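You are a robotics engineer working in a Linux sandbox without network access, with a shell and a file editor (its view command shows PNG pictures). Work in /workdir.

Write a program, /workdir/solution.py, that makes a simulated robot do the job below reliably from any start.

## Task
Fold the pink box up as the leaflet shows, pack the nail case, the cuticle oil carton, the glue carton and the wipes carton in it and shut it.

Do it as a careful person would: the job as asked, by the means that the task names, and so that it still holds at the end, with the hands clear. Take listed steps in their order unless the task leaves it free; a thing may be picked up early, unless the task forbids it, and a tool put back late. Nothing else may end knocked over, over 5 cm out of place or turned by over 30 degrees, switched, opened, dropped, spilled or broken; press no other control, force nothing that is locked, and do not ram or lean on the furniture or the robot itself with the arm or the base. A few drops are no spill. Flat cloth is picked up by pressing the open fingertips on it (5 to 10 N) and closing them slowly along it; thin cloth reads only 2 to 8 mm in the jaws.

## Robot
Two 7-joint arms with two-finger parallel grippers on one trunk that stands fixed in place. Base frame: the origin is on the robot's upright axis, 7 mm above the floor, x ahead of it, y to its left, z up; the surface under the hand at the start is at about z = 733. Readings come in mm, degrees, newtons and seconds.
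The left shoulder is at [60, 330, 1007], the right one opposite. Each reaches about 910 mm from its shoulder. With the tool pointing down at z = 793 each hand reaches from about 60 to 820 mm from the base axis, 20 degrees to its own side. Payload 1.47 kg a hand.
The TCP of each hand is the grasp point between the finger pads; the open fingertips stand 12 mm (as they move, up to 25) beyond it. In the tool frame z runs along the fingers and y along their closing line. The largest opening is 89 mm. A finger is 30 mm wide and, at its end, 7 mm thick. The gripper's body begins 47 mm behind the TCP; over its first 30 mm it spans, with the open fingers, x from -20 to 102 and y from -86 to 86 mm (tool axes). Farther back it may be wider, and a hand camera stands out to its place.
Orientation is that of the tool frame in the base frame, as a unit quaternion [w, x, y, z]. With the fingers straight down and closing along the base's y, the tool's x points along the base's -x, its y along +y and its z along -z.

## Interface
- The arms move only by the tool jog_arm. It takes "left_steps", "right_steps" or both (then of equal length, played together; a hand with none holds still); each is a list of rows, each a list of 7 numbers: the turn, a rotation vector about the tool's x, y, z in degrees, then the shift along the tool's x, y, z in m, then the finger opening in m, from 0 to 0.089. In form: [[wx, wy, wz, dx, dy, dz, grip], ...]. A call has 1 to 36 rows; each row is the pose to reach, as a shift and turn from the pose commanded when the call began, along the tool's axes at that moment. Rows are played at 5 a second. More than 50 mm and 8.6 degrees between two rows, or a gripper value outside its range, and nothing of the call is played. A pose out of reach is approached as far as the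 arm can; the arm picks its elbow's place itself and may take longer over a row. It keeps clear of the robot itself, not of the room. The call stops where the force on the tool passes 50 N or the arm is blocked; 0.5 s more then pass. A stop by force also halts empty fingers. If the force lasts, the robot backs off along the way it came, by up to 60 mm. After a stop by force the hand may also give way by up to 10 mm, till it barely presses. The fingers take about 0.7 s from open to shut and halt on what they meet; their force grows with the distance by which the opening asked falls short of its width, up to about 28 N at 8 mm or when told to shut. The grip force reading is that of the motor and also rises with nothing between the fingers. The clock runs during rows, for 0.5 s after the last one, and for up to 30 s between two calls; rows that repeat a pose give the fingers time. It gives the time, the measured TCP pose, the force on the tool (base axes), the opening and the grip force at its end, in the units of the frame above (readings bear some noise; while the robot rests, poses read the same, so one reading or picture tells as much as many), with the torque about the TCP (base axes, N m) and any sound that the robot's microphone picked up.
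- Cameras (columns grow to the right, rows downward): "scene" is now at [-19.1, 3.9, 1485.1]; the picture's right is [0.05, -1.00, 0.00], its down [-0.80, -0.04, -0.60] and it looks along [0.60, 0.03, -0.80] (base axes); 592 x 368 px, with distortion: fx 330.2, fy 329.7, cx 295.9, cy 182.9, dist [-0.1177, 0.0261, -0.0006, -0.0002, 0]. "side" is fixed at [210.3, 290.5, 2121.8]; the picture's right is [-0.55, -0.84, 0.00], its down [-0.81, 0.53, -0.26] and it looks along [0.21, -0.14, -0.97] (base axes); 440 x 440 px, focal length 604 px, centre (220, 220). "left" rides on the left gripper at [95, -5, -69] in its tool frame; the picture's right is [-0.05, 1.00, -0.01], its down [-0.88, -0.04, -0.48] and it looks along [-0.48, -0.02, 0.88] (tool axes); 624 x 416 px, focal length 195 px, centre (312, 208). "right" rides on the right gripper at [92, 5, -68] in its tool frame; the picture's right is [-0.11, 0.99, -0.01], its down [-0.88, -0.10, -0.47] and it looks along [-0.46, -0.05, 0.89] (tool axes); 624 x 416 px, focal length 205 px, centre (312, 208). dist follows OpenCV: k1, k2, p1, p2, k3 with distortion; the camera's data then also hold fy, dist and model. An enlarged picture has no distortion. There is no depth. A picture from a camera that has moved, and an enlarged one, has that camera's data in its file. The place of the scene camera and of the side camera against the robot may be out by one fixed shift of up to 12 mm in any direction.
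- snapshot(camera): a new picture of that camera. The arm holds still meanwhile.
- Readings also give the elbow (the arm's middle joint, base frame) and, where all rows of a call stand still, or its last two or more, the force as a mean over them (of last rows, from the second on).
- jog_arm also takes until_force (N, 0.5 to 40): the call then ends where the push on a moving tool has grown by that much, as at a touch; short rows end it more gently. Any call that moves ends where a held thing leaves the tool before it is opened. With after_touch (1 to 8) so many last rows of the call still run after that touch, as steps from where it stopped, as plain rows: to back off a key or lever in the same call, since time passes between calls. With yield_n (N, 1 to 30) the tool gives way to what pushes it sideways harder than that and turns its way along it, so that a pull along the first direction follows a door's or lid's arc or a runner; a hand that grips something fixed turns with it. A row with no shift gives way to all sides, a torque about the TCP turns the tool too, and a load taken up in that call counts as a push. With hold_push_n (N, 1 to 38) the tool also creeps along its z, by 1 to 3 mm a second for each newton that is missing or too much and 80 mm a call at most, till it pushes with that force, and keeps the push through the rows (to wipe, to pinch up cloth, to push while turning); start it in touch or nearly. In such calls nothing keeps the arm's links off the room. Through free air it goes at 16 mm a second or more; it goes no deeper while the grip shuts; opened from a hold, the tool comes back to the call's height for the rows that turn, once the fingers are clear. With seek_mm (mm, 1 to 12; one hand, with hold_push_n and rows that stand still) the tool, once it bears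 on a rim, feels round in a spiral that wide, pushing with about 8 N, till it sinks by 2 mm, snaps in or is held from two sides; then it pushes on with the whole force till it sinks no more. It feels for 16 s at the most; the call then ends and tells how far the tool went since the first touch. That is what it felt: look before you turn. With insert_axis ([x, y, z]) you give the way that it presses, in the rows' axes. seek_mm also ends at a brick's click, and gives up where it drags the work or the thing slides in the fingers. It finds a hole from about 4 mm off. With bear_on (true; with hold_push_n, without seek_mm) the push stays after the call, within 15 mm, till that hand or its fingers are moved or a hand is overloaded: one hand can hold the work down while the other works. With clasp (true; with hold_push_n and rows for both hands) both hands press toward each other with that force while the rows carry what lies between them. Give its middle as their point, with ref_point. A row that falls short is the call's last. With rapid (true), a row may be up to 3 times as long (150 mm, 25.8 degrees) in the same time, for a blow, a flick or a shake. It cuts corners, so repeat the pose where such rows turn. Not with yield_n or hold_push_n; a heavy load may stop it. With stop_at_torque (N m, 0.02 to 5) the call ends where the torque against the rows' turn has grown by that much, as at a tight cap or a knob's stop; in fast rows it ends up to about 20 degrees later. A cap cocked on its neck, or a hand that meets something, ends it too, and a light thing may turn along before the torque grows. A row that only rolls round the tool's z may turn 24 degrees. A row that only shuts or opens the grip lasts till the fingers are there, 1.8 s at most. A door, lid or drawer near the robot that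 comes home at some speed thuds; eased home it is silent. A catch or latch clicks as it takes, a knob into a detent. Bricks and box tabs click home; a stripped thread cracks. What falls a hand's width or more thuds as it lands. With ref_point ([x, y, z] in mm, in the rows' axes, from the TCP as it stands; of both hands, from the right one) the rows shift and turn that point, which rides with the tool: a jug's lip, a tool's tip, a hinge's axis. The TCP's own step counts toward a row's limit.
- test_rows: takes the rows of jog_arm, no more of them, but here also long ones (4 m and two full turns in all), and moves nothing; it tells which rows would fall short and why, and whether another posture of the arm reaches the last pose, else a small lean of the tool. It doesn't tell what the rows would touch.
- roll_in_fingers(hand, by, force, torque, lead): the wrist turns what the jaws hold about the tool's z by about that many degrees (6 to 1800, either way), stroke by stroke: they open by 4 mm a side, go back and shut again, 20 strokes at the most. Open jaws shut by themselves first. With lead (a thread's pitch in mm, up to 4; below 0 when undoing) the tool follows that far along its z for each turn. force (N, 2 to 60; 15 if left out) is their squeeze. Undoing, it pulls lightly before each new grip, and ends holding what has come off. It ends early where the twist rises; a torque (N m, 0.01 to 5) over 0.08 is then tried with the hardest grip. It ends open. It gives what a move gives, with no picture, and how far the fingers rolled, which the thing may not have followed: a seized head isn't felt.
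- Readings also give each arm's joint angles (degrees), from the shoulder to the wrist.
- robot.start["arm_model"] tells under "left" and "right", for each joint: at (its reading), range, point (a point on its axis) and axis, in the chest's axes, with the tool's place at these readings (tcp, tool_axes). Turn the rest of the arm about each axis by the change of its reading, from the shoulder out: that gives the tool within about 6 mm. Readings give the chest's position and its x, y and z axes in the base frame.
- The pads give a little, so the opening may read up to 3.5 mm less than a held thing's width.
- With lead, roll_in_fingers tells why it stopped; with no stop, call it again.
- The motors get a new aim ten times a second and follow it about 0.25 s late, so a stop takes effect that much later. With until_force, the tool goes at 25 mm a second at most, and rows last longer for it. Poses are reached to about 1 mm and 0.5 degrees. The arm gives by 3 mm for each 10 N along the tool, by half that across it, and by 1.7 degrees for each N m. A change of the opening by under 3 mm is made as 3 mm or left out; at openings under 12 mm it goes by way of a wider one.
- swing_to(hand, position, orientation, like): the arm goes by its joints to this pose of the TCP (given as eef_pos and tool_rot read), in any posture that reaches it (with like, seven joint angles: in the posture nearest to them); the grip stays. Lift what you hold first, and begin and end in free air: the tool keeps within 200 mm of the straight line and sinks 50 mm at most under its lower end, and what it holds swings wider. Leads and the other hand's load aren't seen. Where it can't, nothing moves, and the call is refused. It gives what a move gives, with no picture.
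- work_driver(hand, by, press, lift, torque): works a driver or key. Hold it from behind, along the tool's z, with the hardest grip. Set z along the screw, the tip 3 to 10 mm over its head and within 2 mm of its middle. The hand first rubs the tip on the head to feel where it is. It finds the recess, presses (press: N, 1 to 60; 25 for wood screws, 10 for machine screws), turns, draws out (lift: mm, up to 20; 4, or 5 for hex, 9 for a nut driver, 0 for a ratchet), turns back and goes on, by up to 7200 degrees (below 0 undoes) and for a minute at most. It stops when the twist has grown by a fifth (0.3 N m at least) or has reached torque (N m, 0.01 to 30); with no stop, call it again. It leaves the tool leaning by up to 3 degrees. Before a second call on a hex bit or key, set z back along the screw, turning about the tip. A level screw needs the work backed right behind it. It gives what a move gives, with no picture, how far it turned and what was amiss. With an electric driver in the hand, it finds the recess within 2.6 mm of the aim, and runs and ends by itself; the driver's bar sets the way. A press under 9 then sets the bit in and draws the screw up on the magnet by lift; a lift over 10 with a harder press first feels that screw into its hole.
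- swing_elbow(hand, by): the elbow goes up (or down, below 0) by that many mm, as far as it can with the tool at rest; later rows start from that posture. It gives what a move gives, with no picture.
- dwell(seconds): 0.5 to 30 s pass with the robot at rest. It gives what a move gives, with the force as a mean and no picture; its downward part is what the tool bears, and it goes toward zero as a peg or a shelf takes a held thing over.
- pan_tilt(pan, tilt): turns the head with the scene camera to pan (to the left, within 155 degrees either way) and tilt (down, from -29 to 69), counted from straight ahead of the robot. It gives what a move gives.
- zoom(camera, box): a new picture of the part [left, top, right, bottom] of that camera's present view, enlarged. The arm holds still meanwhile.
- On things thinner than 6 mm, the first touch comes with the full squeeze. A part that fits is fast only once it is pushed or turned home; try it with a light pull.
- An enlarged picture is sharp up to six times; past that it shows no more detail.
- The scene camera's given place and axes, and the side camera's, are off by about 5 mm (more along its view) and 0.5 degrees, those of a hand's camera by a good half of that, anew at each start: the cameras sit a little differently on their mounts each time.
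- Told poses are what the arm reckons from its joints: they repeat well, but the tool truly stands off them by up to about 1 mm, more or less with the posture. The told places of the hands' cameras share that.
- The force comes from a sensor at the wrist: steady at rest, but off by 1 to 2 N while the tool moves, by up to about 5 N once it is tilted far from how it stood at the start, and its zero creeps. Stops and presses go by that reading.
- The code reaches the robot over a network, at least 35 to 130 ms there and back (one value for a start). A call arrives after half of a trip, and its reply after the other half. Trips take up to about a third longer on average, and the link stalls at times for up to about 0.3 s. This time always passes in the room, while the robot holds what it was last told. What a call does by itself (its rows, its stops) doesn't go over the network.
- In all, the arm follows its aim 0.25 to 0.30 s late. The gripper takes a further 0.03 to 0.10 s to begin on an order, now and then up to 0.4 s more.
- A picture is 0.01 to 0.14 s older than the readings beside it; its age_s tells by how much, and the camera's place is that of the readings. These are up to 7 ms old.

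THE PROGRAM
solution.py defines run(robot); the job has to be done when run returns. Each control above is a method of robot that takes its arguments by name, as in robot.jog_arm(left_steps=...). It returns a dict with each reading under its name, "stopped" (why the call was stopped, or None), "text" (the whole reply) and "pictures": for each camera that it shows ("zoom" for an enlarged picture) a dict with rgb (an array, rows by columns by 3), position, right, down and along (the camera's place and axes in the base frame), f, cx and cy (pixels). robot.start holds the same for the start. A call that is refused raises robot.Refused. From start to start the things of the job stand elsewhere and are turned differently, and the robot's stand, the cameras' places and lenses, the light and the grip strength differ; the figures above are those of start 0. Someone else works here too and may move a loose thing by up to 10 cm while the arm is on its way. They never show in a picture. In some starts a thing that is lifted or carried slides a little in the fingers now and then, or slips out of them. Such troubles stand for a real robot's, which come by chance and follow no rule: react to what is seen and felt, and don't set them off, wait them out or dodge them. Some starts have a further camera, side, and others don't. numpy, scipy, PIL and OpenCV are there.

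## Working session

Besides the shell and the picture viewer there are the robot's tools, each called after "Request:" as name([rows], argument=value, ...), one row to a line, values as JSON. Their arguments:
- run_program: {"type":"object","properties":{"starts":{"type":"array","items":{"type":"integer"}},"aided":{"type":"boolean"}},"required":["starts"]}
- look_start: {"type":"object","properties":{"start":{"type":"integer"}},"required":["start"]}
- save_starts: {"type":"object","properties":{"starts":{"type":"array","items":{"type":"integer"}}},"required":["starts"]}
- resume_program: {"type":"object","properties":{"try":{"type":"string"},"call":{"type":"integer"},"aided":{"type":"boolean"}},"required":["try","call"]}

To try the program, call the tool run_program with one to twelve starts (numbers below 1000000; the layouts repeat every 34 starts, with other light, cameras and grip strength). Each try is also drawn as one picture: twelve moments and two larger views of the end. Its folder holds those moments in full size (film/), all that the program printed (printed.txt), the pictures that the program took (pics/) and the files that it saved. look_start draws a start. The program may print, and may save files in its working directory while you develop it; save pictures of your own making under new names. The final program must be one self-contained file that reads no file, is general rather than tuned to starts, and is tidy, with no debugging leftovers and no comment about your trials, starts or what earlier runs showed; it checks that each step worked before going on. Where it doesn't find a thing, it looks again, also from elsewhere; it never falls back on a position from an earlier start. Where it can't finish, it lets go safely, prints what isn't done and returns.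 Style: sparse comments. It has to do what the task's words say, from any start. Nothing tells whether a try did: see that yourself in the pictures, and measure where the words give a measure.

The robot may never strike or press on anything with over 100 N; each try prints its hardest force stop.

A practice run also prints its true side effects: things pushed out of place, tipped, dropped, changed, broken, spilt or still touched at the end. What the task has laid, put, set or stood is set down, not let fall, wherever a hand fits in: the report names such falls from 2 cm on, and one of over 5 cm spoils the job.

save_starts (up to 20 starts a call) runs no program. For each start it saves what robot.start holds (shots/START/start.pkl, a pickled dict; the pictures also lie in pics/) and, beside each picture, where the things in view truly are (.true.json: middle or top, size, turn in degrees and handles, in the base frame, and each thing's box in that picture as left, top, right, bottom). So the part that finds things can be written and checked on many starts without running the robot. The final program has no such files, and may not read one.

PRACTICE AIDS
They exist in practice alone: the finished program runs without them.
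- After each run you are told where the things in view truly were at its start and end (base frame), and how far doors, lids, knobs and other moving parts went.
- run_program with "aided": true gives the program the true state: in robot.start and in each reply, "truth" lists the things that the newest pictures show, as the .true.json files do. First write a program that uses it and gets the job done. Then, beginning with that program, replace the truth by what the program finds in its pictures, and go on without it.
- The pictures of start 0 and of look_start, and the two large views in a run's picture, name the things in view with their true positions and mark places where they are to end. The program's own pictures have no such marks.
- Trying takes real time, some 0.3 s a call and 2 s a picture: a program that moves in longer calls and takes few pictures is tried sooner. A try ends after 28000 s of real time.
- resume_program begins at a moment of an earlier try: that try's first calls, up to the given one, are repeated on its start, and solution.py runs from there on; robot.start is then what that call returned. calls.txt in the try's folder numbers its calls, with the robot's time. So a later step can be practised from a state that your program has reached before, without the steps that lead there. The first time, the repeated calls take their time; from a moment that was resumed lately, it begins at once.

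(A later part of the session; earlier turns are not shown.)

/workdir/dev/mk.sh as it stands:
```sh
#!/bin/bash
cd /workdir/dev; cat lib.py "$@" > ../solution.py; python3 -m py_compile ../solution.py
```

```bash
cd /workdir && ls && wc -l src/*.py && cat src/mk.sh
```

```text
__pycache__
dev
pics
runs
shots
solution.py
src
src_bak_067
start0
v
  360 src/1_motion.py
  111 src/2_model.py
  164 src/3_vision.py
   85 src/4_eyes.py
  113 src/5_table.py
   82 src/6_items.py
  408 src/7_fold.py
  361 src/8_lid.py
   42 src/9_run.py
   13 src/dev_e.py
   71 src/dev_rec.py
 1810 total
#!/bin/bash
cd /workdir/src; cat [0-9]_*.py "$@" > ../solution.py; python3 -m py_compile ../solution.py
```

```bash
cd /workdir && cat src/1_motion.py src/2_model.py
```

```text
"""Fold the post box as the leaflet shows, pack the four items and shut it.

Lengths are in mm, angles in degrees and forces in N. The box frame has its origin on the
table under the middle of the base, u towards the far side wall and v towards the lid.
"""
import contextlib
import itertools
import re

import cv2
import numpy as np
from scipy import ndimage, optimize
from scipy.spatial.transform import Rotation

X, Y, Z = np.eye(3)
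OPEN = 88.8
PAD = 15.0
NAIL = 4.2
WRIST = 245.0


class Failed(Exception):
    """A step did not work."""


def vec(*values):
    return np.array(values, float)


def norm(v):
    return np.linalg.norm(v, axis=-1)


def unit(v):
    return v / norm(v)[..., None]


def sincos(angle):
    return np.sin(np.radians(angle)), np.cos(np.radians(angle))


def heading(v):
    return np.degrees(np.arctan2(v[1], v[0]))


def wrap(angle, period=360):
    return (angle + period / 2) % period - period / 2


def rotvec(degrees):
    return cv2.Rodrigues(np.radians(degrees))[0]


def rot(axis, angle):
    return rotvec(unit(axis) * angle)


def turn_between(a, b):
    return Rotation.from_matrix(a.T @ b).as_rotvec(degrees=True)


def frame(z, x):
    z = unit(z)
    x = unit(x - z * (x @ z))
    return np.column_stack([x, np.cross(z, x), z])


def grid(a, b):
    return np.stack(np.meshgrid(a, b, indexing='ij'), -1).astype(float)


def lifted(points, z):
    points = np.asarray(points, float)
    return np.concatenate([points, np.full(points.shape[:-1] + (1,), z)], -1)


def tip(opening):
    """How far the fingertips stand beyond the TCP."""
    return np.sqrt(55 ** 2 - (opening / 2 - 9) ** 2) - 29.9


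def between(last, point, step, turn=8.4, least=1):
    """Even steps from a pose to a waypoint."""
    p, R, opening = (old if new is None else new for old, new in itertools.zip_longest(last, point))
    spin = turn_between(last[1], R)
    count = int(np.ceil(max(norm(p - last[0]) / step, norm(spin) / turn, least) - 1e-6))
    before = last[2] if min(last[2], opening) >= 12 else opening
    return [(last[0] + k * (p - last[0]), last[1] @ rotvec(k * spin), before + k * (opening - before))
            for k in np.arange(1, count + 1) / count]


# ---------------------------------------------------------------- arms

class Chain:
    """Kinematics of one arm."""

    GAINS = vec(1500, 1500, 1000, 1000, 1000, 800, 800)

    def __init__(self, start, name):
        model = start['arm_model'][name]
        chest, origin = np.array(start['chest axes']).T, vec(*start['chest position'])
        self.zero = vec(*model['at'])
        self.low, self.high = np.array(model['range']).T
        self.points = np.array(model['point']) @ chest.T + origin
        self.axes = unit(np.array(model['axis']) @ chest.T)
        self.tcp = chest @ model['tcp'] + origin
        self.tool = Rotation.from_matrix(chest @ np.array(model['tool_axes']).T).as_matrix()
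        self.shoulder = vec(*self.points[0, :2], self.points[1, 2])

    def forward(self, joints):
        R, shift, points, axes = np.eye(3), np.zeros(3), [], []
        for point, axis, angle in zip(self.points, self.axes, joints - self.zero):
            points.append(R @ point + shift)
            axes.append(R @ axis)
            R = R @ rotvec(axis * angle)
            shift = points[-1] - R @ point
        return R @ self.tcp + shift, R @ self.tool, np.array(points), np.array(axes)

    def descend(self, p, R, joints):
        for k in range(60):
            p0, R0, points, axes = self.forward(joints)
            error = np.r_[(p - p0) / 300, np.radians(R0 @ turn_between(R0, R))]
            J = np.vstack([np.cross(axes, p0 - points).T / 300, axes.T])
            inverse = J.T @ np.linalg.inv(J @ J.T + (1e-4 + 0.02 * error @ error) * np.eye(6))
            elbow_up = np.eye(7)[2] * np.radians(-0.2 * joints[2]) * (k < 50)
            step = inverse @ (error - J @ elbow_up) + elbow_up
            if norm(error) < 1e-3 and abs(step).max() < 2e-3:
                break
            joints = joints + np.degrees(step) * min(1, 0.4 / abs(step).max())
            joints = np.clip(joints, self.low + 2, self.high - 2)
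        return 1000 * norm(error) + abs(joints[2]) + 0.2 * abs(joints[4]), joints

    def solve(self, p, R):
        """Joint angles of the elbow-up posture at this pose."""
        base = heading(p - WRIST * R[:, 2] - self.shoulder) * self.axes[0, 2]
        tries = [self.descend(p, R, vec(base, 10, 0, 80, 0, 70, roll)) for roll in (0, -120, 120)]
        return min(tries, key=lambda t: t[0])[1]

    def stretch(self, p, R):
        """By how much the pose is beyond easy reach; below 0 within it."""
        arm = p - WRIST * R[:, 2] - self.shoulder
        return np.hypot(arm @ R[:, 2], norm(np.cross(arm, R[:, 2])) - 76) - 635

    def ease(self, p, R, *rest):
        """Lean the hand about its fingertips until the pose is within reach."""
        axis = np.cross(R[:, 2], p - WRIST * R[:, 2] - self.shoulder)
        for lean in range(41):
            leant = rot(axis, lean) @ R
            moved = p + 22 * (R - leant)[:, 2]
            if self.stretch(moved, leant) < 0:
                break
        return (moved, leant, *rest)

    def compliance(self, joints):
        """How far the fingertips give for each newton."""
        p, R, points, axes = self.forward(joints)
        J = np.cross(axes, p + 20 * R[:, 2] - points).T
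        return J @ np.diag(0.001 / self.GAINS) @ J.T + R @ np.diag([0.15, 0.15, 0.3]) @ R.T


class Hand:
    """One arm.

    A waypoint is (position, orientation, opening); what is left out stays as it is.
    A bare number between waypoints sets the length of the rows that follow.
    """

    def __init__(self, rig, name):
        self.rig, self.name = rig, name
        self.chain = Chain(rig.reply, name)
        self.aim = (self.pos, self.R, self.opening)
        self.press, self.loaded = None, False

    def read(self, key):
        return np.array(self.rig.reply[f'{self.name}_{key}'], float)

    @property
    def pos(self):
        return self.read('eef_pos')

    @property
    def R(self):
        return Rotation.from_quat(np.roll(self.read('tool_rot'), -1)).as_matrix()

    @property
    def opening(self):
        return float(self.read('opening'))

    @property
    def force(self):
        return self.read('mean force' if f'{self.name}_mean force' in self.rig.reply else 'wrist_force')

    @property
    def give(self):
        return self.chain.compliance(self.read('joint angles'))

    def spheres(self):
        """The arm's rough shape, as rows of centre and radius."""
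        joints = self.chain.forward(self.read('joint angles'))[2]
        p, (x, y, z), half = self.pos, self.R.T, self.opening / 2
        links = [(joints[0], joints[3], 70), (joints[3], joints[5], 70), (p - 90 * z, p - 260 * z, 50)]
        links += [(p + s * (half + 6) * y + 6 * z, p + s * (half + 18) * y - 45 * z, 19) for s in (-1, 1)]
        return np.vstack([lifted(np.linspace(a, b, 7), radius) for a, b, radius in links])

    def sync(self):
        self.aim = (self.pos, self.R, self.aim[2])

    def miss(self):
        """How far the hand is from its aim, beyond what its load explains."""
        return max(norm(self.aim[0] - self.pos), 1.6 * norm(turn_between(self.aim[1], self.R))) - norm(self.force)

    def move(self, *way, turn=8.4, **options):
        poses, step = [self.aim], 40
        for point in way:
            if np.isscalar(point):
                step = point
            else:
                poses += between(poses[-1], point, step, turn)
        return self.rig.play({self: poses[1:]}, **options)

    def shift(self, by, step=25, **options):
        return self.move(step, (self.aim[0] + by,), **options)

    def route(self, p, R, opening=None):
        """A straight way to the pose that rolls the wrist within its range."""
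        if norm(turn_between(self.aim[1], R)) < 60:
            return [(p, R, opening)]
        now, goal = self.read('joint angles'), self.chain.solve(p, R)
        halfway = self.chain.forward((now + goal) / 2)[1]
        halfway = frame(self.aim[1][:, 2] + R[:, 2], halfway[:, 0])
        return [((self.aim[0] + p) / 2, halfway, opening), (p, R, opening)]

    def fly(self, p, R, opening=None, over=0, **options):
        """Rise to the height `over`, cross and come down to the pose."""
        here = self.aim[0]
        way = [(vec(*here[:2], over),)] * int(here[2] < over - 1)
        way += self.route(vec(*p[:2], max(p[2], over)), R, opening)
        way = [(vec(*w[0][:2], max(w[0][2], over)), *w[1:]) for w in way]
        return self.move(*way, *[(), 25, (p,)] * int(p[2] < over - 1), **options)

    def swing(self, p, R):
        self.rig.call('swing_to', hand=self.name, position=p.tolist(),
                      orientation=np.roll(Rotation.from_matrix(R).as_quat(), 1).tolist(),
                      like=self.chain.solve(p, R).tolist())
        self.sync()

    def bear_on(self, p, R, force):
        press = self.give @ Z * -force
        self.move(15, (p + 8 * Z, R), (), 3, (p,), (), (p + press / 3,))
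        if self.force[2] < force / 10:
            raise Failed('the finger that is to hold the box has missed it')
        self.press = press
        self.move(5, (p + press,))
        self.move((), (), (), hold_push_n=force, bear_on=True, insert_axis=(-Z @ self.aim[1]).tolist())

    def let_go(self):
        if self.press is not None:
            press, self.press = self.press, None
            self.aim = (self.pos + press, *self.aim[1:])
            self.move(8, (self.pos - 0.1 * press,), (self.pos - 0.1 * press + 10 * Z,))
            self.sync()

    def release(self):
        self.loaded = False
        self.move(2, (self.aim[0] + 0.8 * Z,), (None, None, self.opening + 10), ())

    def meet_edge(self, p, out, push, depth):
        """Land beside a flat edge and push against it; tell how far from p it was felt.

        Where no table lies beside the edge, the finger goes `depth` below the table's level.
        """
        beside = p + 5 * out
        self.move(15, (beside + 8 * Z,), (beside + 4 * Z,))
        idle = self.force
        for below in (1, 2.2, 3.4):
            self.move(2, (beside - below * Z,))
            landed = self.force[2] - idle[2] > 1.5
            if landed:
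                break
        else:
            self.move(2, (beside - depth * Z,))
        give = self.give
        self.shift(-7.5 * out, 3)
        for _ in range(9):
            force = self.force - idle
            if force @ out > 0.88 * push:
                return self.aim[0] + give @ force - p
            if (p - self.pos) @ out > 13:
                break
            rise = (force[2] - 2.5) * landed
            change = give @ (out * max(1.3 * (force @ out - push), -9) + Z * rise)
            self.shift(vec(*change[:2], min(change[2], give[2, 2] * rise)), 3)
        raise Failed("the card's edge was not felt")


class Rig:
    """The robot, its latest readings and its two hands."""

    def __init__(self, robot):
        self.robot, self.reply = robot, robot.start
        self.left, self.right = self.hands = Hand(self, 'left'), Hand(self, 'right')
        self.clicks = 0

    def call(self, control, **arguments):
        try:
            self.reply = getattr(self.robot, control)(**arguments)
        except self.robot.Refused as refusal:
            raise Failed(refusal) from None
        self.clicks += ''.join(re.findall('heard:.*', self.reply['text'])).count('click')
        return self.reply['stopped']

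    def wait(self, seconds):
        self.call('dwell', seconds=seconds)

    def play(self, poses, **options):
        """Play poses for one or both hands; tell whether a touch ended them."""
        total, done = max(map(len, poses.values())), 0
        while done < total:
            count, steps = min(36, total - done), {}
            for hand, rows in poses.items():
                p0, R0, _ = hand.aim
                rows = [rows[min(k, len(rows) - 1)] for k in range(done, done + count)]
                steps[hand.name + '_steps'] = [
                    np.r_[turn_between(R0, R), (p - p0) @ R0 / 1000, np.clip(opening, 0, 89) / 1000].tolist()
                    for p, R, opening in rows]
                hand.aim = rows[-1]
            why = self.call('jog_arm', **steps, **options)
            slipped = why and 'left the tool' in why
            for hand in poses:
                if why or 'hold_push_n' in options:
                    hand.sync()
                elif (miss := hand.miss()) > 2:
                    hand.sync()
                    if miss > 12:
                        raise Failed(f'the {hand.name} arm fell short')
                if hand.loaded and (slipped or hand.read('gripper_force') < 2):
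                    hand.loaded = False
                    raise Failed('the item slipped out of the fingers')
            if slipped:
                row = re.search(r'row (\d+)', why)
                count = max(1, int(row.group(1)) - 1) if row else 1
            elif why and 'until_force' in options and 'its limit' not in why:
                return True
            elif why:
                raise Failed(why)
            done += count
        return False

    def together(self, *ways):
        """Move both hands so that they pass their waypoints at the same times."""
        poses, steps = {hand: [] for hand in self.hands}, (40, 40)
        for points in itertools.zip_longest(*ways, fillvalue=()):
            if np.isscalar(points[0]):
                steps = points
                continue
            legs = [([hand.aim, *poses[hand]][-1], *leg) for hand, *leg in zip(self.hands, points, steps)]
            count = max(len(between(*leg)) for leg in legs)
            for hand, leg in zip(self.hands, legs):
                poses[hand] += between(*leg, least=count)
        self.play(poses)

# ---------------------------------------------------------------- the box

CARD = 3.0
SIDE_U, WALL_V, EAR_V, LID_V, WING_U, FLAP_V = 86.5, 91.5, 88.2, 139.5, 82.0, 312.4
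SIDE_END, FRONT_END, FLAP_END = 134.8, -192.9, 351.4


class Panel:
    """A convex piece of the flat blank, hinged to its parent."""

    def __init__(self, parent, hinge, out, outline):
        self.parent, self.hinge = parent, vec(*hinge, CARD / 2)
        self.axis = np.cross(vec(*out, 0), Z)
        self.outline = a = np.array(outline, float)
        b = np.roll(a, -1, 0)
        normals = unit((b - a)[:, ::-1] * (1, -1))
        normals *= np.sign(((a - a.mean(0)) * normals).sum(1))[:, None]
        self.normals = np.vstack([Z, -Z, lifted(normals, 0)])
        self.offsets = np.r_[CARD, 0, (normals * a).sum(1)]
        marks = [(np.r_[p + (q - p) * k, z], np.r_[unit(q - p), 0])
                 for p, q in zip(a, b) for z in (0, CARD)
                 for k in np.linspace(0, 1, int(norm(q - p) / 5) + 2)[1:-1]]
        self.marks, self.tangents = map(np.array, zip(*marks))


def strip(v0, half0, v1, half1):
    return [(-half0, v0), (half0, v0), (half1, v1), (-half1, v1)]


def cut_blank():
    panels = {
        'base': Panel(None, (0, 0), (0, 1), strip(-WALL_V, SIDE_U, WALL_V, SIDE_U)),
        'front': Panel('base', (0, -WALL_V), (0, -1), strip(-WALL_V, 88, -LID_V, 88)),
        'top': Panel('front', (0, -LID_V), (0, -1), strip(-LID_V, 84, -146.4, 84)),
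        'inner': Panel('top', (0, -146.4), (0, -1), strip(-146.4, 84, FRONT_END, 80.5)),
        'back': Panel('base', (0, WALL_V), (0, 1), strip(WALL_V, SIDE_U, LID_V, SIDE_U)),
        'lid': Panel('back', (0, LID_V), (0, 1), strip(LID_V, WING_U, FLAP_V, WING_U)),
        'flap': Panel('lid', (0, FLAP_V), (0, 1), strip(FLAP_V, 77, FLAP_END, 65.5))}
    for s in (-1, 1):
        side = [(SIDE_U, -EAR_V), (SIDE_END, -EAR_V), (SIDE_END, EAR_V), (SIDE_U, EAR_V)]
        wing = [(WING_U, 145.3), (96, 151.3), (109, 164.5), (122, 190), (122, 290.2), (WING_U, 305.2)]
        panels['side', s] = Panel('base', (s * SIDE_U, 0), (s, 0), vec(*side) * (s, 1))
        panels['wing', s] = Panel('lid', (s * WING_U, 0), (s, 0), vec(*wing) * (s, 1))
        for t, end in ((-1, 148), (1, 143.5)):
            ear = [(89.8, EAR_V), (132.9, EAR_V), (132.9, end - 19.5), (123, end), (89.8, end)]
            panels['ear', s, t] = Panel(('side', s), (0, t * EAR_V), (0, t), vec(*ear) * (s, t))
    return panels


PANELS = cut_blank()


class Box:
    """Where the box is, and how far each panel is folded."""

    def __init__(self, origin, yaw, angles=None):
        self.origin, self.yaw, self.R = origin, yaw, rot(Z, yaw)
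        self.u, self.v = self.R.T[:2]
        self.angles = dict(angles or dict.fromkeys(PANELS, 0.0))

    def at(self, *point):
        return self.origin + self.R @ vec(*point)

    def local(self, points):
        return (points - self.origin) @ self.R

    def folded(self, angles):
        return Box(self.origin, self.yaw, {**self.angles, **angles})

    def frames(self):
        frames = {None: (self.R, self.origin)}
        for name, panel in PANELS.items():
            R, shift = frames[panel.parent]
            fold = R @ rotvec(panel.axis * self.angles[name])
            frames[name] = fold, shift + (R - fold) @ panel.hinge
        del frames[None]
        return frames

    def corners(self):
        return [lifted(PANELS[name].outline, CARD / 2) @ R.T + shift for name, (R, shift) in self.frames().items()]

    def cast(self, eye, targets):
        """For each ray: the share of the way at which it meets the card, and whether on a pink face."""
        depth, pink = np.full(len(targets), np.inf), np.zeros(len(targets), bool)
        for name, (R, shift) in self.frames().items():
            normals = PANELS[name].normals @ R.T
            rate = (targets - eye) @ normals.T + 1e-12
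            share = (PANELS[name].offsets - normals @ (eye - shift)) / rate
            entries = np.where(rate < 0, share, 0)
            entry = entries.max(1)
            hit = (entry < np.where(rate > 0, share, np.inf).min(1)) & (entry < depth)
            depth[hit], pink[hit] = entry[hit], entries.argmax(1)[hit] < 2
        return depth, pink

    def borders(self, eye, names):
        """Visible points where a pink face ends: panel number, point and tangent in the blank."""
        frames = self.frames()
        number = np.concatenate([np.full(len(PANELS[n].marks), list(PANELS).index(n)) for n in names])
        marks = np.vstack([PANELS[n].marks for n in names])
        tangents = np.vstack([PANELS[n].tangents for n in names])
        points = self.place(number, marks, frames)
        aside = 0.6 * unit(np.cross(self.place(number, marks + tangents, frames) - points, points - eye))
        depth, pink = (a.reshape(3, -1) for a in self.cast(eye, np.vstack([points, points + aside, points - aside])))
        seen = ((1 - depth[0]) * norm(points - eye) < 0.5) & (pink[1] != pink[2])
        return number[seen], marks[seen], (tangents * np.where(pink[1], 1, -1)[:, None])[seen]

    def place(self, number, marks, frames):
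        turns, shifts = map(np.array, zip(*frames.values()))
        return np.einsum('nij,nj->ni', turns[number], marks) + shifts[number]
```

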